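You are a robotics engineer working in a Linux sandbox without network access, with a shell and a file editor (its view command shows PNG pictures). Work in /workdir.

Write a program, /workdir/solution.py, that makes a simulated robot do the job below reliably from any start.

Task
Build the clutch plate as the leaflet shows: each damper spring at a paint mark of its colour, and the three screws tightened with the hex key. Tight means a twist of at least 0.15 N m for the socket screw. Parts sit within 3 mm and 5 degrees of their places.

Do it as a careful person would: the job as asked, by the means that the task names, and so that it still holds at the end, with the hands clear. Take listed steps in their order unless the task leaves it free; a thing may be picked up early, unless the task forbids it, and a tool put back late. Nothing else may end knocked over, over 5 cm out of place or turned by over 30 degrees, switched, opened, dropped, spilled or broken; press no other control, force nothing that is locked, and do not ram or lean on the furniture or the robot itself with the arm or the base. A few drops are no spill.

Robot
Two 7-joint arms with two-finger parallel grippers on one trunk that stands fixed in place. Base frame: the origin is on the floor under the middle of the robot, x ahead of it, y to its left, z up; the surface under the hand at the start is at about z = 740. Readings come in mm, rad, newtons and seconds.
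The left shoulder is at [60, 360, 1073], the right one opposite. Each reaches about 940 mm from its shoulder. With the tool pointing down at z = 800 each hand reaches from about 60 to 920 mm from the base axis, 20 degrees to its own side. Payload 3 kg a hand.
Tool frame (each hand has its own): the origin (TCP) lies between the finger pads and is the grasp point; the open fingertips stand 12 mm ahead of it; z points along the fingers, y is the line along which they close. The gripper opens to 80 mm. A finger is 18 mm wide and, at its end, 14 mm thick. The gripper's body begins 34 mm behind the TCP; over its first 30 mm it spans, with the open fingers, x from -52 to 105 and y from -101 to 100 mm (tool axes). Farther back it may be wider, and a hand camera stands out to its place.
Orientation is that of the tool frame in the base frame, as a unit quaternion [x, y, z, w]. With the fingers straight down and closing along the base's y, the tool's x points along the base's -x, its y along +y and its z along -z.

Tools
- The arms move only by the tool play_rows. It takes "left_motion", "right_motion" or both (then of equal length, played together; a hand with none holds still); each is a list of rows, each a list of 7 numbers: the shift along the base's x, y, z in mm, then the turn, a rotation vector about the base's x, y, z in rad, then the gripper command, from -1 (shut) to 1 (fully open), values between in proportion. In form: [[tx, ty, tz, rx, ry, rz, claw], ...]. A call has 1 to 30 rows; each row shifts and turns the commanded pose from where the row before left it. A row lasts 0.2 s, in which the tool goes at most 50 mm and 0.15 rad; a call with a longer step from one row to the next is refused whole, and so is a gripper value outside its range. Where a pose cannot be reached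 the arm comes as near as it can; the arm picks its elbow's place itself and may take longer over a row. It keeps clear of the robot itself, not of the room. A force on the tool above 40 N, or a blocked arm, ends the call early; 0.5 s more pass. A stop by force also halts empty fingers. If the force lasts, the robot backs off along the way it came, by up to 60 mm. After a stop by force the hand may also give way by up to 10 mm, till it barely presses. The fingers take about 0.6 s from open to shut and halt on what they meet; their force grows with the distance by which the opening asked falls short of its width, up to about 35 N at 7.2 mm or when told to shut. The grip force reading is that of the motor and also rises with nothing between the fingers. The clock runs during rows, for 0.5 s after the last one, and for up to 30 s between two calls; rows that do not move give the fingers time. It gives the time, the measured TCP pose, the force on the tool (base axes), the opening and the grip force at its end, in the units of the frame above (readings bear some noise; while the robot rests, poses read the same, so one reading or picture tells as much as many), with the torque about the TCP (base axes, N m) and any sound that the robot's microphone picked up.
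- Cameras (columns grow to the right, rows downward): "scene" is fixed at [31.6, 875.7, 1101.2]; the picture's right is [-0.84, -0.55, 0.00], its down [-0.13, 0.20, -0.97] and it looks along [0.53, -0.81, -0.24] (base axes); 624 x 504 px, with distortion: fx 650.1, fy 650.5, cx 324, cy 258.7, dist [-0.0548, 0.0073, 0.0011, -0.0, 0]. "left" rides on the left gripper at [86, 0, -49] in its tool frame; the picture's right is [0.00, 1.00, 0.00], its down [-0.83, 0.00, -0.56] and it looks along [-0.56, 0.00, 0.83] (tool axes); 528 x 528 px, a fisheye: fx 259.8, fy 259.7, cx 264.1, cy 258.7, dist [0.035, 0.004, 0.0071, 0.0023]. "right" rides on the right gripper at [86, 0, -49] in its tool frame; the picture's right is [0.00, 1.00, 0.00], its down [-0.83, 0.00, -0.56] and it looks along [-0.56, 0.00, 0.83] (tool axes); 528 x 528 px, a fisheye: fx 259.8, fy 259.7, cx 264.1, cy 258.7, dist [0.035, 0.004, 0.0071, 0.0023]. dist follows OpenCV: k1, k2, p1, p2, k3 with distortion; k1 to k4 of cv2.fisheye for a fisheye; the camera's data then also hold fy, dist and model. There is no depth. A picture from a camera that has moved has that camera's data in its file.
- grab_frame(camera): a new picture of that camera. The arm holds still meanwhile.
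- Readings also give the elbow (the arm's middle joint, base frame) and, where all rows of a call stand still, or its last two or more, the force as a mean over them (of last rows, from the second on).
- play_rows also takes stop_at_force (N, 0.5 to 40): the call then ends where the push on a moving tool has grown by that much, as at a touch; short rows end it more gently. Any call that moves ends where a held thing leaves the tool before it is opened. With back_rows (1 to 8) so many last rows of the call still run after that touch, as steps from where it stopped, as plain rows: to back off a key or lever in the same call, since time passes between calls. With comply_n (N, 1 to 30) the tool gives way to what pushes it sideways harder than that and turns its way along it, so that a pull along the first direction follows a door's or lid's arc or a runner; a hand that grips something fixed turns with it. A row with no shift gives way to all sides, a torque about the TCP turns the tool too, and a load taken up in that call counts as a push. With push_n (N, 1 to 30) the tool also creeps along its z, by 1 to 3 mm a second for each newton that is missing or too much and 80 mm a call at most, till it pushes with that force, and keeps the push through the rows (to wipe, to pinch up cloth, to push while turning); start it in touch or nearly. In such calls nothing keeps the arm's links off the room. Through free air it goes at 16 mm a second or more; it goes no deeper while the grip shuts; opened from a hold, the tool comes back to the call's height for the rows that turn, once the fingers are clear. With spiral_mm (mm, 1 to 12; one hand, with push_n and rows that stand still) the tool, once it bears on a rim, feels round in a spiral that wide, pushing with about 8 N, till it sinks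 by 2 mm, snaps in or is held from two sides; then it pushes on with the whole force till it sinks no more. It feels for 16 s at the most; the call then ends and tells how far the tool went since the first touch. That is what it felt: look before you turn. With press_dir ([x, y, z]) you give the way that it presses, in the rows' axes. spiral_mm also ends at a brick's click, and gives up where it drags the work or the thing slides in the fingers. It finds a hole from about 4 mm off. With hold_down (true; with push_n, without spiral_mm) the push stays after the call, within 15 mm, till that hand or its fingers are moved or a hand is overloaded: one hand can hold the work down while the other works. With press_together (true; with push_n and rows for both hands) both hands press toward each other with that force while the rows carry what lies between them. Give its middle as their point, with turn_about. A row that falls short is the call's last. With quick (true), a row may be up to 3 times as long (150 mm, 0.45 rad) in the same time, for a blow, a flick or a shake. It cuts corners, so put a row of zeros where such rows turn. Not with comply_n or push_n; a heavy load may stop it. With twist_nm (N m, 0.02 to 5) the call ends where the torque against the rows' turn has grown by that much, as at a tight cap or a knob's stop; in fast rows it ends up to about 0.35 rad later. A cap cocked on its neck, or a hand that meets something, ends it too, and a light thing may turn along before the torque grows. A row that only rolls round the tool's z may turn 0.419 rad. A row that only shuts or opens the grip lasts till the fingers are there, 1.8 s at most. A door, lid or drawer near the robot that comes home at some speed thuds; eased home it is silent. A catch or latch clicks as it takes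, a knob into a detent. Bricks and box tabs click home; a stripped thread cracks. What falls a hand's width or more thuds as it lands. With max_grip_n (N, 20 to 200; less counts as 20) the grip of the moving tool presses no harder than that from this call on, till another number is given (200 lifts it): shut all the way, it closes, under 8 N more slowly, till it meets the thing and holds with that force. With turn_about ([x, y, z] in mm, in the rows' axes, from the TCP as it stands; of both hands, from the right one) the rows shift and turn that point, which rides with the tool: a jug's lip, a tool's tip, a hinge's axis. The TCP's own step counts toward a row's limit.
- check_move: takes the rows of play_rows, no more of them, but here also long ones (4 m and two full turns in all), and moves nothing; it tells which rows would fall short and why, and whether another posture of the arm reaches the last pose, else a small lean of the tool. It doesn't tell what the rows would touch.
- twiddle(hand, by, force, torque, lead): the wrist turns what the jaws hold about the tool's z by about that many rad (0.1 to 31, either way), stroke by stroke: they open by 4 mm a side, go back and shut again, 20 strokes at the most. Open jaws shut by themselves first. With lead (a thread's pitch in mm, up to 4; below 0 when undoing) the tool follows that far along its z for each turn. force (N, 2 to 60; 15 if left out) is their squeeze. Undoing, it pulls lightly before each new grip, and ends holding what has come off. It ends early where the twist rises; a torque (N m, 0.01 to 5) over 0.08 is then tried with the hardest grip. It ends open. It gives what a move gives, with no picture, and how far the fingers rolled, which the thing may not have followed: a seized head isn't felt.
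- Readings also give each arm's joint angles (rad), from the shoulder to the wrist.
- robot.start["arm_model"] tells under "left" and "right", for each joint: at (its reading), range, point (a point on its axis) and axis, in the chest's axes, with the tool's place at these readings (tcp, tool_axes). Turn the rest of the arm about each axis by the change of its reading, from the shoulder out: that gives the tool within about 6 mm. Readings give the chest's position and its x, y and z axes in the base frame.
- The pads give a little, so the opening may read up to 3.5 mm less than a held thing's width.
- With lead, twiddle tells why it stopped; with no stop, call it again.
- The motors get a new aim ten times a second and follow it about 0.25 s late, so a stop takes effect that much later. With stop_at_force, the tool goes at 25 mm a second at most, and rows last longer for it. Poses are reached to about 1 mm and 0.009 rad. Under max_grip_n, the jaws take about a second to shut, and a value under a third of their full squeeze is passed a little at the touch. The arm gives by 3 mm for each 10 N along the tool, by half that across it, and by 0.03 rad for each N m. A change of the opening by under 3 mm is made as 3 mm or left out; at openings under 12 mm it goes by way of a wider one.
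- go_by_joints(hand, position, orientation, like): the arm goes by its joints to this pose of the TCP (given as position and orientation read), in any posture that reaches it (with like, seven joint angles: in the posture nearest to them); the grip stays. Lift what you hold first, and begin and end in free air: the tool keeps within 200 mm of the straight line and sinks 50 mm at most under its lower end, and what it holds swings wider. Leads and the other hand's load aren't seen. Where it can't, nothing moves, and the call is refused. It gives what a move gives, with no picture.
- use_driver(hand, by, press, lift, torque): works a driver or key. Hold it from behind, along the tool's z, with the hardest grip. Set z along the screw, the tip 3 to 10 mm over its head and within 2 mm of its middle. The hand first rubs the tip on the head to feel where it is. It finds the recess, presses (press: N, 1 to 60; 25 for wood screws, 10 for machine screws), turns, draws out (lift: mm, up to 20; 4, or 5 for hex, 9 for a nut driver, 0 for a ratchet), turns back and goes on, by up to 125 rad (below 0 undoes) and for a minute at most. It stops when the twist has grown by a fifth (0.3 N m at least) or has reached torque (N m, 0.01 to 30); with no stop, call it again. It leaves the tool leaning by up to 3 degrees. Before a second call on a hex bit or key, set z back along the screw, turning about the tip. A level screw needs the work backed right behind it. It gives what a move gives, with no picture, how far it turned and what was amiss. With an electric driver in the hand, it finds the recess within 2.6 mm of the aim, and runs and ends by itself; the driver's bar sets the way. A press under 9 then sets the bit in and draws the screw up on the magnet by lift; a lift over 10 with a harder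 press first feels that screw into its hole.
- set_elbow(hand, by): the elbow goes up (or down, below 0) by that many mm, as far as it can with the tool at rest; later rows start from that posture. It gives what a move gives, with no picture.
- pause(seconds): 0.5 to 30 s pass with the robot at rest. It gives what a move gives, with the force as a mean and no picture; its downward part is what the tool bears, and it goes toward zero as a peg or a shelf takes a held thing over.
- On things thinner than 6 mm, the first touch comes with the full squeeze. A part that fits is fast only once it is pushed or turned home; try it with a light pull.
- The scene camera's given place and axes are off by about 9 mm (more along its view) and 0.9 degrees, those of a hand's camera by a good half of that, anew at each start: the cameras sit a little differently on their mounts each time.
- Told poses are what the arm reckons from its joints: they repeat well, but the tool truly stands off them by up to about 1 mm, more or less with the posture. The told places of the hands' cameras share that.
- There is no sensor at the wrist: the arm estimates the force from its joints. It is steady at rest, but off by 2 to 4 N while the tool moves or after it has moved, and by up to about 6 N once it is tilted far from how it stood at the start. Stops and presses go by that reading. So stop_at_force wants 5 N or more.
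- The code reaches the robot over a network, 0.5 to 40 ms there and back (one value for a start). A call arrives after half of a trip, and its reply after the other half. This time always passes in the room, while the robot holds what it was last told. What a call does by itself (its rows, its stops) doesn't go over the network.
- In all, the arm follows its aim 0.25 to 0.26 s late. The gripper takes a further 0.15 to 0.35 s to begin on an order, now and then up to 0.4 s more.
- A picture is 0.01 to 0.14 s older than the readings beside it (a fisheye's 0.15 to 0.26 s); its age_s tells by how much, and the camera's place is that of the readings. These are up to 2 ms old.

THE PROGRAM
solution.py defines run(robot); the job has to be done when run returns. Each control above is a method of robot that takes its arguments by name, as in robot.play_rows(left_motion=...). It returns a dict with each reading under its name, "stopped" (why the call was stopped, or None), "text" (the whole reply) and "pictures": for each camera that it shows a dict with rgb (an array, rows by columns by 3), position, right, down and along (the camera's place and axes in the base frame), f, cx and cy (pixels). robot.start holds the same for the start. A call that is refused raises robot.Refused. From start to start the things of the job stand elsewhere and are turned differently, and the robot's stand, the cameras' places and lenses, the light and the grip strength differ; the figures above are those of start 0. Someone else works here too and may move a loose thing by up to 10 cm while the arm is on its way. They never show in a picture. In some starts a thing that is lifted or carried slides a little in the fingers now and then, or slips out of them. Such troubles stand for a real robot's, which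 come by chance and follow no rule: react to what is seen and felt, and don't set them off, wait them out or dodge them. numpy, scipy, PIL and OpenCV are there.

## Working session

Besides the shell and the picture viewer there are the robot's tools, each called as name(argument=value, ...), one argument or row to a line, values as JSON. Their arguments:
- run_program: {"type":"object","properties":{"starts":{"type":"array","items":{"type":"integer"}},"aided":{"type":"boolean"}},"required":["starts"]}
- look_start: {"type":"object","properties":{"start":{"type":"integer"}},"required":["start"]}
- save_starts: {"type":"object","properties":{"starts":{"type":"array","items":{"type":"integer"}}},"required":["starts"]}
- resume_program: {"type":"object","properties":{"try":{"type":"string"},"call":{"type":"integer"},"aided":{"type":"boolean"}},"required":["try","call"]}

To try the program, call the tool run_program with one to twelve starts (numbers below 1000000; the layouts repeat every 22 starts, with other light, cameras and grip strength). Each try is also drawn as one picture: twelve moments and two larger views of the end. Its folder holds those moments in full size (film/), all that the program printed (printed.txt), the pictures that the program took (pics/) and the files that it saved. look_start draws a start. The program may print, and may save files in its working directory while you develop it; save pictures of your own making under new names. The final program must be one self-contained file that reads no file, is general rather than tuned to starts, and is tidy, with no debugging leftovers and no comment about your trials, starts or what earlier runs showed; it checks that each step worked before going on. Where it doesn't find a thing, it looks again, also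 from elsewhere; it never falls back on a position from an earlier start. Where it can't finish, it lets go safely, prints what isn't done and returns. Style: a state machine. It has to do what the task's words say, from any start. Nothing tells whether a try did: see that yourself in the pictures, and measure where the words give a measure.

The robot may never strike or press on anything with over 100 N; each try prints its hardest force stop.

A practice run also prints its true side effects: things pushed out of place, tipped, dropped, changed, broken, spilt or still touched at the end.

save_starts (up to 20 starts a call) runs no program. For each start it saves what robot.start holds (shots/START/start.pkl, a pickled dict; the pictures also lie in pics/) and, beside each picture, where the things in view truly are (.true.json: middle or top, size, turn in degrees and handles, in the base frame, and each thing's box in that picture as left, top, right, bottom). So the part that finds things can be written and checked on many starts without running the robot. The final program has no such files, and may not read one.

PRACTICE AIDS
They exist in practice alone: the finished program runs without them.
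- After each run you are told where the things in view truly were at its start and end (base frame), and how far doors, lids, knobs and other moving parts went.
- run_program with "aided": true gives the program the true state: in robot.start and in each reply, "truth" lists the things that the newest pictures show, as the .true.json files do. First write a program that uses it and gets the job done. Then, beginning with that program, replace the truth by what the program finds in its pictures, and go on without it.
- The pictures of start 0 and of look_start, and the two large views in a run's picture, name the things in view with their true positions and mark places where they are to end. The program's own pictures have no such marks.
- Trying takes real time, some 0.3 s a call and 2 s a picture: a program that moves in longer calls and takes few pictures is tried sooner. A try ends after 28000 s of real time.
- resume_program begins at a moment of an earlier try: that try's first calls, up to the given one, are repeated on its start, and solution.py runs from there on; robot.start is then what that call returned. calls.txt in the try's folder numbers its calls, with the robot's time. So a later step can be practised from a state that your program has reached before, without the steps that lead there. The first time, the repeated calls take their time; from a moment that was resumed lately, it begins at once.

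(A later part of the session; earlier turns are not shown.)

```bash
cd /workdir; wc -l src/*.py; cat src/h_job.py
```

```text
  120 src/a_head.py
  211 src/b_vision.py
  233 src/c_shapes.py
  143 src/d_parts.py
  145 src/e_room.py
  297 src/f_arm.py
  718 src/h_job.py
 1867 total
# ---------------------------------------------------------------- the job

LOOKOUTS = {'left': [(-50, 310), (60, 400), (-120, 420), (-20, 0), (-120, 150), (-70, -200)],
            'right': [(-70, -240), (60, -340), (-120, -380), (-20, 0), (-120, -100), (-70, 200)]}
SEARCH = [0 * X, *0.9 * heading(round_the_clock(6)), *1.7 * heading(round_the_clock(12))]
SIDEWAYS = (0, 1, 1, 0, 0, 0)
HEAD_TOP = 10 * X  # the top of a screw in its own frame
SEATED_HEAD = 802.6  # its level when the screw is home
LEFT_FOR_KEY = 1.6  # how far above that the fingers leave it
SOCKET_DEPTH = 4.9
TWIST = 0.3
CLUTTER_RADIUS = 100  # within it, the plate has dark openings that look like screws
PATIENCE = 12  # setbacks that one step may have


def measure(room, part, views):
    """The pose of a part from several views; the first of them gave its rough place."""
    if part.kind is SCREW:
        return measure_screw(room, part, views)
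    shape, eye = part.kind.shape, views[0].eye
    pose, share = fit(views, shape, part.pose, shape.play)
    if share < shape.sure:
        turns = [frame(turn=rotation_of(part.pose)) @ lean for lean in (frame(), *shape.leans)]
        starts = [along_sight(frame(place_of(part.pose)) @ turn, eye, resting(part.kind, 0 * Z, turn, level)[2, 3])
                  for level in room.surfaces(part) for turn in turns]
        rough = sorted((fit(views, shape, start, shape.play, (6, 3)) for start in starts), key=lambda item: -item[1])
        fine = [fit(views, shape, start, shape.play) for start, _ in rough[:4]]
        pose, share = max([(pose, share), *fine], key=lambda item: item[1])
    return confirm(room.seated(Part(part.kind, shape.steadied(pose))), shape, views)


def measure_screw(room, part, views):
    for hole in room.holes():
        if apart(hole, part.pose) < 9:
            pose, share = fit(views, SCREW_HEAD, hole, SIDEWAYS, (3, 2))
            if share > SCREW_HEAD.sure:
                return confirm(Part(SCREW, pose), SCREW_HEAD, views)
    levels = room.surfaces(part)
    sunken = COVER_LEVEL - np.array([2, 4]) if COVER_LEVEL < levels.max() + 1 else []
    rough = sweep(views, SCREW.shape, place_of(part.pose), np.r_[levels, sunken])
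    pose, share = fit(views, SCREW.shape, rough, SCREW.shape.play, (3, 2, 2))
    if share < 0.42:
        raise Missed('what was sighted is no screw')
    return confirm(room.seated(Part(SCREW, SCREW.shape.steadied(pose))), SCREW.shape, views)


def confirm(part, shape, views):
    """The part at its exact place on its level, if the last view still shows it there."""
    pose = fit(views, shape, part.pose, np.c_[part.pose[:2, :3], np.zeros((2, 3))], (3, 2))[0]
    if fit(views[-1:], shape, pose, [0.3, 0.3, 0.3, 0, 0, 0], (3,))[1] < (0.35 if part.kind is SCREW else 0.18):
        raise Missed(f'the {part.kind.name} is not where it was seen')
    return Part(part.kind, pose)


def measure_key(view, tool, held):
    """The key's pose in the jaws: slid to where the handle's end shows, and swung to where the tip shows."""
    shape = KEY_SHAFT
    for reaches in ((16, 8, 4, 2), (4, 2)):
        start = fit([view], KEY_HANDLE, tool @ held, (6, 0, 0, 0, 0, 0), reaches)[0] @ UPRIGHT
        shaft, share = fit([view], shape, start, shape.play)
        if share < shape.sure:
            rough = max((fit([view], shape, start @ lean, shape.play, (6, 3)) for lean in shape.leans), key=lambda item: item[1])
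            shaft, share = fit([view], shape, rough[0], shape.play)
        if share < shape.sure:
            raise Missed('the tip of the key does not show')
        held = inverse(tool) @ shaft @ inverse(UPRIGHT)
        along = unit(np.cross(Y, held[:3, 2]))
        held[:3, :2] = np.c_[along, np.cross(held[:3, 2], along)]
    return held


def righted(load):
    """The key as it would hang if it had not swung in the jaws."""
    return load._replace(pose=frame(place_of(load.pose), rotation_of(inverse(load.hold.pose))))


def key_on(point, load, yaw=0.0):
    """The hand's pose with the key upright and its tip at a point."""
    return frame(point + KEY_LENGTH * Z, yaw * Z) @ inverse(load.pose)


class Job:
    """The state machine. Each state is a method that returns the next one."""

    def __init__(self, robot):
        self.robot, self.room = robot, None
        self.faults = (Trouble, robot.Refused, cv2.error, ValueError)  # the last two from views that show nothing to fit
        self.arms = {side: Arm(robot, side) for side in ('left', 'right')}
        self.arm, self.parked = None, set()
        self.todo, self.untightened = [], []
        self.step = None  # the step whose seat the part in hand goes to
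        self.target, self.views = None, []  # the grasp that is planned, and the views that it rests on
        self.socket, self.stroke, self.misses = None, 0, 0  # where the key turns, and how far at a time
        self.setbacks, self.lost_at = 0, None
        self.doubts = 0  # how often the part has been checked since it was last taken
        self.vacant = []  # seats that have been felt to be empty since then
        self.record = None  # a view of the closed plate without screws, with the arm and the pose that it is from

    def use(self, side):
        """Work with this arm, the other being out of the way."""
        for other in self.arms.keys() - self.parked - {side}:
            self.arms[other].park()
        self.arm, self.parked = self.arms[side], self.arms.keys() - {side}
        if self.arm.disc is not None:
            self.room.disc = self.arm.disc
        return self.arm

    # ---- getting ready

    def find_disc(self):
        left = self.arms['left']
        views = [View(picture, told_pose(picture)) for picture in map(self.robot.start['pictures'].get, self.arms)]
        for place in ((520, 200, 1080), (680, 150, 1080), None):
            found = [item for view in views for item in spot(view, WINDOWS, frame((600, 0, DISC_LEVEL)), 260, 3)]
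            score, pose = max(found, key=lambda item: item[0], default=(0, None))
            if score > 0.55:
                break
            if place is None:
                raise Trouble('the clutch disc is not in sight')
            left.glide(hand_pose(place))
            views = [left.look()]
        self.room = Room(frame(place_of(pose), wrapped(rotation_of(pose)[2], np.pi / 3) * Z))
        for arm in self.arms.values():
            arm.room = self.room
        return self.calibrate

    def calibrate(self):
        """Learn where each camera truly sits, and read the paint marks."""
        for side in ('left', 'right'):
            if self.arms[side].disc is not None:
                continue
            arm, views, tools = self.use(side), [], []
            for yaw, slant, aside in ((-1.2, 0.2, 0), (0, 0.35, 0.4), (0, 0.35, -0.4), (1.2, 0.2, 0)):
                views.append(arm.look_at(place_of(self.room.disc), 180 + 15 * self.setbacks, yaw, 2, slant, aside))
                tools.append(arm.pose)
            arm.mount, disc = calibrate(views, tools, arm.mount, self.room.disc)
            bare_steel = np.vstack([radius * heading(round_the_clock(60)) for radius in (32, 72)])
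            arm.gain = 100 / np.median([view.colours_at(carry(disc, bare_steel)) for view in views], (0, 1))
            marks = np.median([view.colours_at(carry(disc, MARK_RADIUS * heading(SIXTHS))) for view in views], 0)
            colours = [RED_SPRING if hue(c, RED) > hue(c, YELLOW) else YELLOW_SPRING for c in marks * arm.gain]
            if colours.count(RED_SPRING) != 3:
                raise Trouble('the paint marks cannot be read')
            arm.disc = self.room.disc = disc
            self.room.built = [Part(KEY, disc @ KEY_IN_STAND)]
            self.todo = leaflet(colours)
        return self.next_step

    def next_step(self):
        self.setbacks, self.doubts, self.vacant = 0, 0, []
        self.room.foot = LEAFLET_FOOT[0]
        for arm in self.arms.values():
            arm.failures = []
        if self.todo and self.todo[0].kind is KEY:
            self.room.loose += [part for part in self.room.built if part.kind is KEY]
            self.room.built = [part for part in self.room.built if part.kind is not KEY]
        return self.find if self.todo else None

    # ---- planning

    def grasp(self, part):
        """The easiest grasp of a part that also lets the hand do the next thing with it."""
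        kind, best = part.kind, NO_CHOICE
        maps = self.room.maps(self.room.others(part.pose))
        groups = [[Choice(hold.cost, part.pose @ kind.alike @ hold.pose, hold, part)] for hold in kind.holds]
        stood_up = part.pose[2, 0] > 0.99 and part.pose[2, 3] > DISC_LEVEL
        for pitch in (0, 0.15, -0.15, 0.3, -0.3, 0.45, -0.45):
            if kind is SCREW and not stood_up:
                groups += [[Choice(hold.cost, part.pose @ hold.pose, hold, part) for hold in pinches(part.pose, pitch)]]
            if kind is FALLEN_KEY:
                groups += [[Choice(hold.cost, part.pose @ hold.pose, hold, part)] for hold in key_pinches(pitch)]
        for group in groups:
            options = [option._replace(cost=option.cost + self.reluctance(option.pose)) for option in group]
            hold = group[0].hold
            choice = self.arm.choose(options, hand_points(hold.opening, hold.opening - hold.width), maps, min(best.cost, 50))
            if choice is not NO_CHOICE:
                load = Part(kind, inverse(choice.hold.pose), choice.hold)
                cost = choice.cost + self.release(load, best.cost - choice.cost, not stood_up).cost
                best = min(best, choice._replace(cost=cost + (self.effort(load) if kind is KEY else 0)), key=cost_of)
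        return best

    def reluctance(self, poses):
        """A cost for turning the hand far, and for a low slant."""
        return 0.1 * turn_between(poses, self.arm.goal) + 100 * (slant_of(poses) > 0.9)

    def open_steps(self, kind):
        """The steps that come next; like parts may go in in any order."""
        return list(takewhile(lambda step: step.kind is kind, self.todo))

    def release(self, load, limit=np.inf, may_rest=True):
        """The easiest pose from which a load can be let go: on its seat, or else where it can be taken better."""
        kind, best, rough = load.kind, NO_CHOICE, load.hold.give > 3
        if not rough:
            options = []
            for step in self.open_steps(kind):
                poses = self.arm.disc @ step.pose @ kind.alike @ inverse(load.pose)
                # A fallen key is stood up by a leaning hand, best with its handle across the board as it stood.
                costs = 12 * poses[:, 0, 1] ** 4 if kind is FALLEN_KEY else 100 * (slant_of(poses) > 0.45)
                options += [Choice(costs + extra / 4, shifted(poses, (kind.drop + extra) * Z), part=step)
                            for extra in (0, 2, 6, 8, 11)]
            best = self.arm.choose(options, hand_points(round(load.hold.width + 4)), [(self.room.heights(1), 0)], 50)
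        if rough or (kind is SCREW and may_rest):
            for rests in (stands(), beds(kind))[rough:]:
                if min(cost for cost, _ in rests) < min(best.cost, limit):
                    best = min(best, self.put_down(load, rests, min(best.cost, limit)), key=cost_of)
        return best

    def put_down(self, load, rests, limit=np.inf):
        """The easiest pose in which a load can be put down in one of these ways."""
        options = [Choice(cost, shifted(self.arm.disc @ rest, 3 * Z) @ load.kind.alike @ inverse(load.pose))
                   for cost, rest in rests]
        maps = self.room.maps(self.room.loose, (20, 6))
        return self.arm.choose(options, hand_with(load, load.hold.opening), maps, limit)

    def effort(self, load):
        """A cost for the strokes that the key, so held, needs at the screws."""
        heights = self.room.heights(4)
        poses = [key_on(carry(self.arm.disc @ screw, HEAD_TOP), load) for screw in self.untightened]
        return sum(4 / angle if angle > 1.3 else 50 for _, angle in (self.arm.stroke(pose, heights) for pose in poses))

    def take_aim(self, part):
        self.target = self.grasp(part)
        if self.target is NO_CHOICE:
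            raise Missed(f'the {part.kind.name} cannot be grasped there')
        return self.target

    # ---- finding and taking a part

    def note_parts(self, view, centre, half):
        """Bring the room's loose parts up to date within a square."""
        room, wanted = self.room, [step.kind for step in self.todo]
        kinds = {kind.name: kind for kind in wanted if kind is wanted[0] or (kind.pat and kind.side == self.arm.side)}
        room.loose = [part for part in room.loose
                      if part.kind.name not in kinds or np.abs(place_of(part.pose) - centre)[:2].max() > half]
        for kind in kinds.values():
            parts = []
            for part in self.sight(view, kind, centre, half):
                if self.is_new(part) and all(apart(part.pose, other.pose) > kind.shape.radius for other in parts):
                    parts.append(part)
            room.loose += parts[:wanted.count(kind) + 2 * (kind is SCREW)]

    def sight(self, view, kind, centre, half):
        """What looks like a part of this kind, the clearest first. After a setback a flat part may lean on anything."""
        room, shape, middle = self.room, kind.shape, centre + kind.rest * Z
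        if self.setbacks and kind is self.todo[0].kind and isinstance(shape, Plate):
            found = [item for plane in room.rests(shape, centre, half) for item in spot(view, shape, plane, shape.radius / 5)]
            return [Part(kind, pose) for _, pose in sorted(found, key=lambda item: -item[0])]
        found = dark_spots(view, middle, half) if kind is SCREW else spot(view, shape, frame(middle), half)
        parts = [room.settled(Part(kind, pose), view.eye) for _, pose in found]
        return [part for part in parts if kind is not SCREW or apart(part.pose, room.disc) > CLUTTER_RADIUS]

    def is_new(self, part):
        """Whether what was sighted lies on the table and is none of the parts that are built in."""
        x, back = self.room.on_board(place_of(part.pose))[0], LEAFLET_FOOT[self.setbacks > 0]
        known = [other.pose for other in self.room.built if other.kind is part.kind and part.kind is not WASHER]
        return TABLE_EDGE + 4 < x < back and all(apart(other, part.pose) > 13 for other in known + self.vacant)

    def survey(self, centre):
        y = self.room.on_board(centre)[1]
        arm = self.use(self.arm.side if abs(y) < 160 else 'left' if y > 0 else 'right')
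        self.note_parts(arm.look_at(centre, 300), centre, 210)
        if self.setbacks and self.todo[0].kind is SCREW and apart(frame(centre), self.room.disc) < DISC_RADIUS + 60:
            self.search_plate()
< truncated lines 272-402 >
...e jaws. Follow a screw or the key if it has turned or slid there."""
        arm, (kind, held, hold) = self.arm, self.arm.load
        if arm.slipped or abs(arm.width - hold.width) > hold.give:
            raise Trouble(f'the {kind.name} is no longer rightly in the jaws')
        pose = arm.pose @ held
        if kind is KEY:
            with suppress(Missed):
                pose = arm.pose @ measure_key(view, arm.pose, held)
        elif kind is SCREW and hold.give < 3:
            slide, swing = np.r_[2 * pose[2, :3], 0, 0, 0], (0, 0, 0.6, 0, 10, 0)
            seen, share = fit([view], SCREW.shape, pose, [slide, swing], (10, 6, 3, 2))
            if share > 0.55 and (turn_between(seen, pose) > 0.12 or abs(seen[2, 3] - pose[2, 3]) > 1):
                pose = seen
        arm.load = arm.load._replace(pose=inverse(arm.pose) @ pose)

    # ---- putting a part in

    def place(self):
        arm, kind = self.arm, self.arm.load.kind
        load = righted(arm.load) if kind is KEY else arm.load
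        release = self.release(load)
        if release is NO_CHOICE:
            raise Trouble(f'the {kind.name} cannot be put in as it is held')
        if release.part is None:
            self.set_down(release.pose)
            return self.find
        self.step = release.part
        arm.travel(shifted(release.pose, kind.entry * Z))
        view = arm.look()
        self.check_load(view)
        pose = shifted(release.pose @ load.pose @ inverse(arm.load.pose), self.drift(view))
        height = kind.entry
        for offset in SEARCH:
            arm.glide(shifted(pose, offset + height * Z))
            left = arm.feel(shifted(pose, offset - 0.5 * Z))
            if left < kind.leeway or arm.slipped:
                break
            height = left + 6
            arm.lift(6)
        else:
            raise Trouble(f'the {kind.name} does not go in')
        self.let_go(6)
        if kind is FALLEN_KEY:
            self.todo.pop(0)
            return self.find
        return self.run_down if kind is SCREW else self.check

    def drift(self, view):
        """How far the disc lies from its known place, as the arm sees it in its present posture."""
        disc, share = fit([view], MARKS, self.arm.disc, [1, 1, 0, 0, 0, 0], (3, 2))
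        return (place_of(disc) - place_of(self.arm.disc)) * (share > 0.25)

    def let_go(self, play):
        arm, (kind, held, hold) = self.arm, self.arm.load
        self.room.loose.insert(0, Part(kind, arm.pose @ held))
        arm.grip((hold.width if arm.slipped else arm.width) + play)
        arm.load = None
        if kind is FALLEN_KEY:  # its handle may stand over the fingers
            arm.glide(arm.goal @ frame(-35 * Z), 10)
        arm.lift(30)

    def set_down(self, pose):
        """Put the load down on a free place."""
        arm = self.arm
        self.setbacks += 0.5
        arm.travel(shifted(pose, 12 * Z))
        self.check_load(arm.look())
        arm.feel(shifted(pose, -7 * Z), 6, 2)
        self.let_go(12)

    def pat(self, top, opening):
        """Press lightly with the fingertips on what stands at a point. Returns how much higher than that it is."""
        arm = self.arm
        poses = np.array([hand_pose(top, yaw, pitch) @ frame((9 * np.sign(pitch), 0, -12))
                          for yaw in round_the_clock(12) for pitch in (0, 0.2, -0.2, 0.4, -0.4)])
        options = [Choice(turn_between(poses, arm.goal) + 2 * (slant_of(poses) > 0.1), poses)]
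        pose = arm.choose(options, hand_points(opening), self.room.maps()).pose
        if pose is None:
            raise Missed(f'the {arm.side} hand cannot reach the seat')
        arm.grip(opening)
        arm.travel(shifted(pose, 12 * Z))
        excess = arm.feel(shifted(pose, -6 * Z), 10) - 6
        arm.lift(25)
        return excess

    def check(self):
        """Feel that the part lies flat on its seat, and see that it is there and rightly turned."""
        arm, (kind, seat, _) = self.arm, self.step
        seat = arm.disc @ seat
        self.doubts += 1
        excess = self.pat(place_of(seat) + kind.pat[1] * Z, kind.pat[0]) if kind.pat else 0
        if excess < -2.5:
            self.rule_out(seat)
        view = arm.look_at(place_of(seat), 130, bearing(-arm.goal[:3, 0]))
        shape, slack = STEEL_ON_STEEL.get(kind.name, kind.shape), kind.tolerance / 3
        pose, share = fit([view], shape, seat, slack * np.array([1, 1, 1, 0, 0, 2]), (round(6 * slack), 6, 3, 2))
        miss = length((carry(pose, shape.hull) - carry(seat, shape.hull))[:, :2]).max()
        if abs(excess) > 1.7 or share < 0.15 or miss > kind.tolerance:
            raise Trouble(f'the {kind.name} does not sit rightly')
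        return self.tick_off(seat)

    def rule_out(self, seat):
        self.vacant.append(seat)
        self.room.loose = self.room.others(seat)
        raise Trouble(f'there is no {self.step.kind.name} on its seat')

    def tick_off(self, pose):
        self.room.loose = self.room.others(pose)
        self.room.built.append(Part(self.step.kind, pose))
        self.todo = [step for step in self.todo if step is not self.step]
        return self.next_step

    # ---- the screws

    def run_down(self):
        """Start the screw with the fingers and run it down till it stands a little short of the cover."""
        angles = {side: self.finger_stroke(arm, self.step.pose)[1] for side, arm in self.arms.items()}
        arm = self.use(self.arm.side if angles[self.arm.side] > 2.5 else max(angles, key=angles.get))
        screw = self.gauge_screw(arm.disc @ self.step.pose)
        turns = (carry(screw, HEAD_TOP)[2] - SEATED_HEAD - LEFT_FOR_KEY) / LEAD
        if turns < 0.7:
            self.untightened.append(inverse(arm.disc) @ screw)
            return self.tick_off(screw)
        self.setbacks += 1
        start, stroke = self.finger_stroke(arm, inverse(arm.disc) @ screw)
        if stroke < 1:
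            raise Trouble('the screw cannot be run down')
        count = int(np.ceil(2 * np.pi * turns / stroke))
        angle = 2 * np.pi * turns / count
        arm.travel(shifted(start, 20 * Z))
        arm.feel(start, 9, 5)
        for index in range(count):
            if index:
                arm.turn(-angle, place_of(screw), step=0.4)
            arm.grip(0)
            turned_well = abs(arm.width - 12.2) < 2 and arm.turn(angle, place_of(screw), LEAD, 0.4)
            arm.grip(20)
            if not turned_well:
                raise Trouble('the screw does not turn in the fingers')
        arm.lift(20)
        return self.run_down

    def finger_stroke(self, arm, screw):
        return arm.stroke(hand_pose(place_of(arm.disc @ screw) + 15 * Z), self.room.heights(4))

    def gauge_screw(self, screw):
        """Feel how high a screw stands in its post, and see just where."""
        arm = self.arm
        self.lost_at = place_of(screw)
        excess = self.pat(place_of(screw) + 6 * Z, 0) - 4
        if excess < -9:
            self.rule_out(screw)
        arm.grip(20)
        pose, share = fit([arm.look()], SCREW_HEAD, shifted(screw, excess * Z), SIDEWAYS, (3, 2))
        if share < 0.45 or apart(pose, screw) > 2.5 or excess > 2:
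            raise Trouble('the screw does not stand in its post')
        self.lost_at = None
        return pose

    def gauge_key(self):
        """Feel on the disc's facing how deep the key sits in the jaws, and see there where its tip is."""
        arm = self.arm
        wanted = self.plan_stroke() if self.untightened else arm.goal
        places = carry(arm.disc, FACING_RADIUS * heading(round_the_clock(18)) + (FACING_LEVEL - DISC_LEVEL) * Z)
        poses = np.array([key_on(place, arm.load, yaw) for place in places for yaw in round_the_clock(18)])
        options = [Choice(apart(poses, wanted) / 40 + turn_between(poses, wanted), poses)]
        touch = arm.choose(options, hand_points(24), self.room.maps(margins=[4])).pose
        if touch is None:
            raise Missed('the key does not reach the disc')
        arm.travel(shifted(touch, 22 * Z))
        arm.failures.append(touch)
        arm.glide(shifted(touch, 9 * Z))
        held = arm.load.pose @ frame((10 - arm.feel(shifted(touch, -10 * Z), 5, 2)) * Z)
        held[2, 3] = np.clip(held[2, 3], -2, 10)
        arm.lift(8)
        arm.load = arm.load._replace(pose=measure_key(arm.look(), arm.pose, held))
        arm.failures.pop()
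        return self.aim_key if self.untightened else self.place

    def plan_stroke(self):
        """The hand's pose at the beginning of the widest stroke on the next screw."""
        arm = self.arm
        self.socket = carry(arm.disc @ self.untightened[0], HEAD_TOP)
        start, self.stroke = arm.stroke(key_on(self.socket, arm.load), self.room.heights(4))
        return start

    def aim_key(self):
        """See the screw from right above it, and set the key on it; after misses a little off the middle."""
        arm, start = self.arm, self.plan_stroke()
        arm.travel(shifted(start, 30 * Z))
        screw, share = fit([arm.look()], SCREW_HEAD, arm.disc @ self.untightened[0], SIDEWAYS, (4, 3, 2))
        if share < 0.35:
            raise Missed('the screw does not show')
        self.socket = carry(screw, HEAD_TOP) + SEARCH[self.misses // 2 % 7]
        pose = key_on(self.socket, arm.load, bearing((start @ arm.load.pose)[:3, 0]))
        arm.glide(shifted(pose, 3 * Z))
        arm.feel(shifted(pose, -7.5 * Z), 5, 1.5)
        return self.drive

    def drive(self):
        """One stroke of the key. Lightly pressed, it drops into the hexagon as it begins to turn."""
        arm, width, left, tight = self.arm, self.arm.width, self.stroke, False
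        while self.depth() < 4 and left > max(0.4, self.stroke - 3) and not tight:
            tight = self.wind(min(left, 1.25), push_n=3, press_dir=[0, 0, -1])
            left -= 1.25
            if self.depth() < 4 and not tight:
                arm.feel(shifted(arm.goal, (self.depth() - 6) * Z), 5, 1.5)
        inside = tight or 2.8 < self.depth() < 7
        tight = tight or (inside and self.wind(left))
        sunk = np.clip(self.depth() - SOCKET_DEPTH * inside, -1, 1.5)
        self.untightened[0][2, 3] -= min(sunk, self.socket[2] - SEATED_HEAD)
        arm.turn(-0.12 - max(arm.width - width, 0) / 16, self.socket)
        if inside:
            self.right_key()
        arm.lift(30, 6)
        self.misses = 0 if inside else self.misses + 1
        self.setbacks += 0.3 if inside else 0.5
        if tight:
            self.untightened.pop(0)
            self.setbacks = 0
        return self.gauge_key

    def right_key(self):
        """Undo the key's swing in the jaws by turning the hand round the handle while the socket holds the tip."""
        arm, load = self.arm, righted(self.arm.load)
        if turn_between(load.pose, arm.load.pose) > 0.04:
            arm.slide(arm.goal @ arm.load.pose @ inverse(load.pose))
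            arm.load = load

    def depth(self):
        """How far the key's tip lies under the top of the screw."""
        return self.socket[2] - carry(self.arm.pose @ self.arm.load.pose, -KEY_LENGTH * Z)[2]

    def wind(self, angle, **options):
        """Turn the key in the screw. Tells whether it has come tight, so that the handle pries the jaws apart."""
        arm, axis, pried = self.arm, self.socket, self.arm.width + 0.6
        while angle > 0.1 and arm.width < pried:
            start = arm.pose
            if arm.turn(angle, axis, LEAD, 0.1, twist_nm=TWIST, **options):
                break
            angle -= rotation_of(start @ inverse(arm.pose))[2] % (2 * np.pi) + 0.25
            if arm.width < pried:
                arm.turn(0.25, axis, step=0.05)
        return arm.width >= pried

    # ---- trouble and the end

    def recover(self):
        """Free the hand, put down what it may still hold, and take up the step again."""
        arm = self.arm
        if any(other.disc is None for other in self.arms.values()):
            return self.calibrate if self.room else self.find_disc
        arm.wait(1)
        if arm.load and (arm.slipped or arm.width < 3):
            self.lost_at = np.r_[place_of(arm.pose)[:2], BOARD_LEVEL]
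            if arm.width > 3:  # the jaws have shut on something else
                arm.grip(arm.load.hold.width + 6)
            arm.load = None
        arm.raise_elbow()
        if not arm.slide(shifted(arm.goal, 30 * Z), 10) and arm.load:
            arm.slipped = True  # what the jaws hold is not free, so it is not the load
            return self.recover
        if arm.load and arm.load.kind is KEY:
            return self.gauge_key
        if arm.load:
            self.put_away()
        with suppress(Missed):
            self.follow_board()
        return self.find

    def follow_board(self):
        """See whether the board has been pushed, and move what is known of it along."""
        arm, room = self.arm, self.room
        view = arm.look_at(place_of(arm.disc), 200)
        disc, share = fit([view], MARKS, arm.disc, [10, 10, 0, 0, 0, 6], (12, 8, 5, 3, 2))
        if share > 0.45 and (apart(disc, arm.disc) > 1.5 or turn_between(disc, arm.disc) > 0.015):
            push = disc @ inverse(arm.disc)
            for other in self.arms.values():
                other.disc = push @ other.disc
            room.disc, room.built = arm.disc, [part._replace(pose=push @ part.pose) for part in room.built]

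    def give_up(self):
        """Say what is not done, and let go of the load where it does no harm."""
        arm = self.arm
        undone = [step.kind.name for step in self.todo or leaflet([RED_SPRING, YELLOW_SPRING] * 3)]
        print('Not in place:', ', '.join(undone) + '.', 'Screws put in but not tightened:', len(self.untightened))
        for attempt in (self.put_away, self.lower):
            if arm and arm.load:
                with suppress(*self.faults):
                    attempt()

    def put_away(self):
        """Return the key to its stand, or lay another load on a free place."""
        arm, load = self.arm, self.arm.load
        arm.load = load._replace(hold=load.hold._replace(width=arm.width))
        if load.kind is KEY:
            self.place()
        elif (pose := self.put_down(arm.load, beds(load.kind)).pose) is not None:
            self.set_down(pose)
        else:
            raise Trouble(f'there is no free place for the {load.kind.name}')

    def lower(self):
        """Let go of the load on whatever lies under it."""
        arm = self.arm
        arm.feel(shifted(arm.goal, (TABLE_LEVEL - arm.goal[2, 3]) * Z), 6, 20)
        self.let_go(12)

    def clear_hands(self):
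        if self.arm:
            with suppress(*self.faults):
                self.arm.park()


def run(robot):
    job = Job(robot)
    state = job.find_disc
    while state and job.setbacks < PATIENCE:
        try:
            state = state()
        except job.faults:
            job.setbacks += 1
            state = job.recover
    if state:
        job.give_up()
    job.clear_hands()
```

```bash
cd /workdir; sed -n 268,405p src/h_job.py
```

```text
    def search_plate(self):
        """Among the plate's dark openings, a fallen screw only shows by comparison with the earlier view."""
        room, (before, side, pose) = self.room, self.record
        self.use(side).travel(pose)
        view = self.arm.look()
        for _, pose in dark_spots(view, place_of(room.disc) + SCREW.rest * Z, DISC_RADIUS, before):
            part = room.settled(Part(SCREW, pose), view.eye)
            if self.is_new(part) and apart(part.pose, room.disc) < DISC_RADIUS:
                room.loose = [part, *room.others(part.pose)]

    def find(self):
        """Look for the next part, farther and farther afield, till one is found that a hand can take."""
        kind, tried = self.todo[0].kind, []
        if kind is SCREW and not self.record:
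            self.record_plate()
        for centre in [self.lost_at, *[self.room.at(place, 0) for place in LOOKOUTS[kind.side]]]:
            if centre is not None:
                with suppress(Missed):
                    self.survey(self.room.ground(centre))
            first = self.arm.side if self.setbacks else kind.side
            for side in sorted(self.arms, key=lambda side: (len(self.arms[side].failures) // 2, side != first)):
                parts = [part for part in self.room.loose if part.kind is kind
                         and not any(side == other and apart(pose, part.pose) < 10 for other, pose in tried)]
                if parts:
                    self.use(side)
                for grasp, part in sorted(zip(map(self.grasp, parts), parts), key=self.urgency):
                    tried.append((side, part.pose))
                    with suppress(Missed):
                        return self.inspect(part, grasp)
        if kind in (KEY, FALLEN_KEY):  # if it is not found standing it may lie somewhere, and the other way round
            self.todo = [Part(FALLEN_KEY, KEY_IN_STAND @ UPRIGHT), *self.todo] if kind is KEY else self.todo[1:]
            self.room.loose = []
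        raise Trouble(f'no {kind.name} is within reach')

    def urgency(self, candidate):
        """What lies on the disc is taken first, then what is easiest."""
        grasp, part = candidate
        return apart(part.pose, self.room.disc) > DISC_RADIUS, grasp.cost

    def inspect(self, part, grasp):
        """Look at a part from close by and plan its grasp."""
        arm, room, (kind, pose, _) = self.arm, self.room, part
        yaw = 0 if grasp is NO_CHOICE or kind is SCREW else bearing(-grasp.pose[:3, 0])
        self.views = [arm.look_at(place_of(pose), 150, yaw)]
        self.note_parts(self.views[0], place_of(pose) - kind.rest * Z, 50)
        near = [part for part in room.loose if part.kind is kind and apart(part.pose, pose) < 22]
        if not near and (not self.setbacks or (kind is SCREW and apart(pose, room.disc) > DISC_RADIUS)):
            raise Missed(f'the {kind.name} is not where it was seen')
        rough = min(near, key=lambda part: apart(part.pose, pose), default=part)  # it may lean too much to be spotted
        if kind is SCREW or grasp is NO_CHOICE or self.setbacks:
            self.views += [arm.look_at(place_of(rough.pose), 100, yaw, 0.6, 0.5, aside) for aside in (0.7, -0.7)]
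            part = measure(room, rough, self.views)
            if not self.is_new(part):
                raise Missed(f'what was sighted is no loose {kind.name}')
            room.foot = max(room.foot, room.on_board(place_of(part.pose))[0] + 2)
        else:
            part = Part(kind, fit(self.views, kind.shape, rough.pose, [4, 4, 0, 0, 0, 10])[0])
        room.loose = [part, *[other for other in room.others(part.pose) if other is not rough]]
        self.lost_at = None
        for step in self.open_steps(kind):
            seat = arm.disc @ step.pose
            if apart(seat, part.pose) < 3 and kind is not KEY:
                self.step = step
                if kind is SCREW:
                    return self.run_down
                proud = part.pose[2, 3] - seat[2, 3]
                if self.doubts < (2 if proud < 4 else 1):
                    return self.check
                if proud < 2 and self.grasp(part) is NO_CHOICE:
                    return self.tick_off(seat)
        self.take_aim(part)
        return self.pick

    def pick(self):
        arm, grasp = self.arm, self.target
        arm.grip(grasp.hold.opening)
        arm.travel(shifted(grasp.pose, 32 * Z))
        grasp = self.take_aim(measure(self.room, grasp.part, [*self.views, arm.look()]))
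        self.close_on(grasp)
        self.doubts, self.vacant = 0, []
        way_out = self.room.way_out(grasp.part)
        if way_out.any():
            arm.lift(3)
            arm.glide(shifted(arm.goal, way_out), 8)
        arm.lift(45 if arm.load.kind is KEY else 30)
        self.check_load(arm.look())
        if arm.load.kind is KEY:
            return self.gauge_key
        self.draw_in()
        return self.place

    def draw_in(self):
        """Bring a load away from the table's edge while it is still low, round what stands in the way."""
        arm, heights, points = self.arm, self.room.heights(6, self.room.loose), self.arm.points()
        gap = self.room.on_board(place_of(arm.goal))[0] - TABLE_EDGE
        for aside in (0, 40, -40, 80, -80) if gap < 70 else ():
            corners = [shifted(arm.goal, (x, y, 10)) for x, y in ((0, 0), (0, aside), (110 - gap, aside))]
            way = np.vstack([np.linspace(*corners[:2], 8), np.linspace(*corners[1:], 10)])
            if all(self.room.headroom(heights, carry(pose, points)) > 6 and arm.strain(pose) < np.inf for pose in way):
                for corner in corners:
                    arm.glide(corner, 20)
                return

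    def close_on(self, grasp):
        arm, (kind, pose, _), hold = self.arm, grasp.part, grasp.hold
        arm.grip(hold.opening)
        if turn_between(grasp.pose, arm.goal) > 0.5:
            arm.travel(shifted(grasp.pose, 32 * Z))
        arm.glide(shifted(grasp.pose, 22 * Z))
        arm.failures.append(grasp.pose)
        if arm.feel(shifted(grasp.pose, -hold.plunge * Z), 9, 5) > 2.5 + hold.plunge:
            raise Trouble(f'the fingers met something on their way to the {kind.name}')
        arm.grip(0)
        if abs(arm.width - hold.width) > hold.give:
            arm.grip(hold.opening)
            raise Trouble(f'the jaws did not close rightly on the {kind.name}')
        arm.failures.pop()
        held = inverse(arm.pose) @ grasp.pose @ inverse(hold.pose)
        held[1, 3] = inverse(hold.pose)[1, 3]
        if isinstance(kind.shape, Rod):
            held[:3, :3] = hold.pose[:3, :3].T
        arm.load, arm.slipped = Part(kind, held, hold), False
        self.room.loose = self.room.others(pose)

    def check_load(self, view):
        """See that the part is still in the jaws. Follow a screw or the key if it has turned or slid there."""
        arm, (kind, held, hold) = self.arm, self.arm.load
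        if arm.slipped or abs(arm.width - hold.width) > hold.give:
            raise Trouble(f'the {kind.name} is no longer rightly in the jaws')
        pose = arm.pose @ held
        if kind is KEY:
            with suppress(Missed):
                pose = arm.pose @ measure_key(view, arm.pose, held)
        elif kind is SCREW and hold.give < 3:
            slide, swing = np.r_[2 * pose[2, :3], 0, 0, 0], (0, 0, 0.6, 0, 10, 0)
            seen, share = fit([view], SCREW.shape, pose, [slide, swing], (10, 6, 3, 2))
            if share > 0.55 and (turn_between(seen, pose) > 0.12 or abs(seen[2, 3] - pose[2, 3]) > 1):
                pose = seen
```

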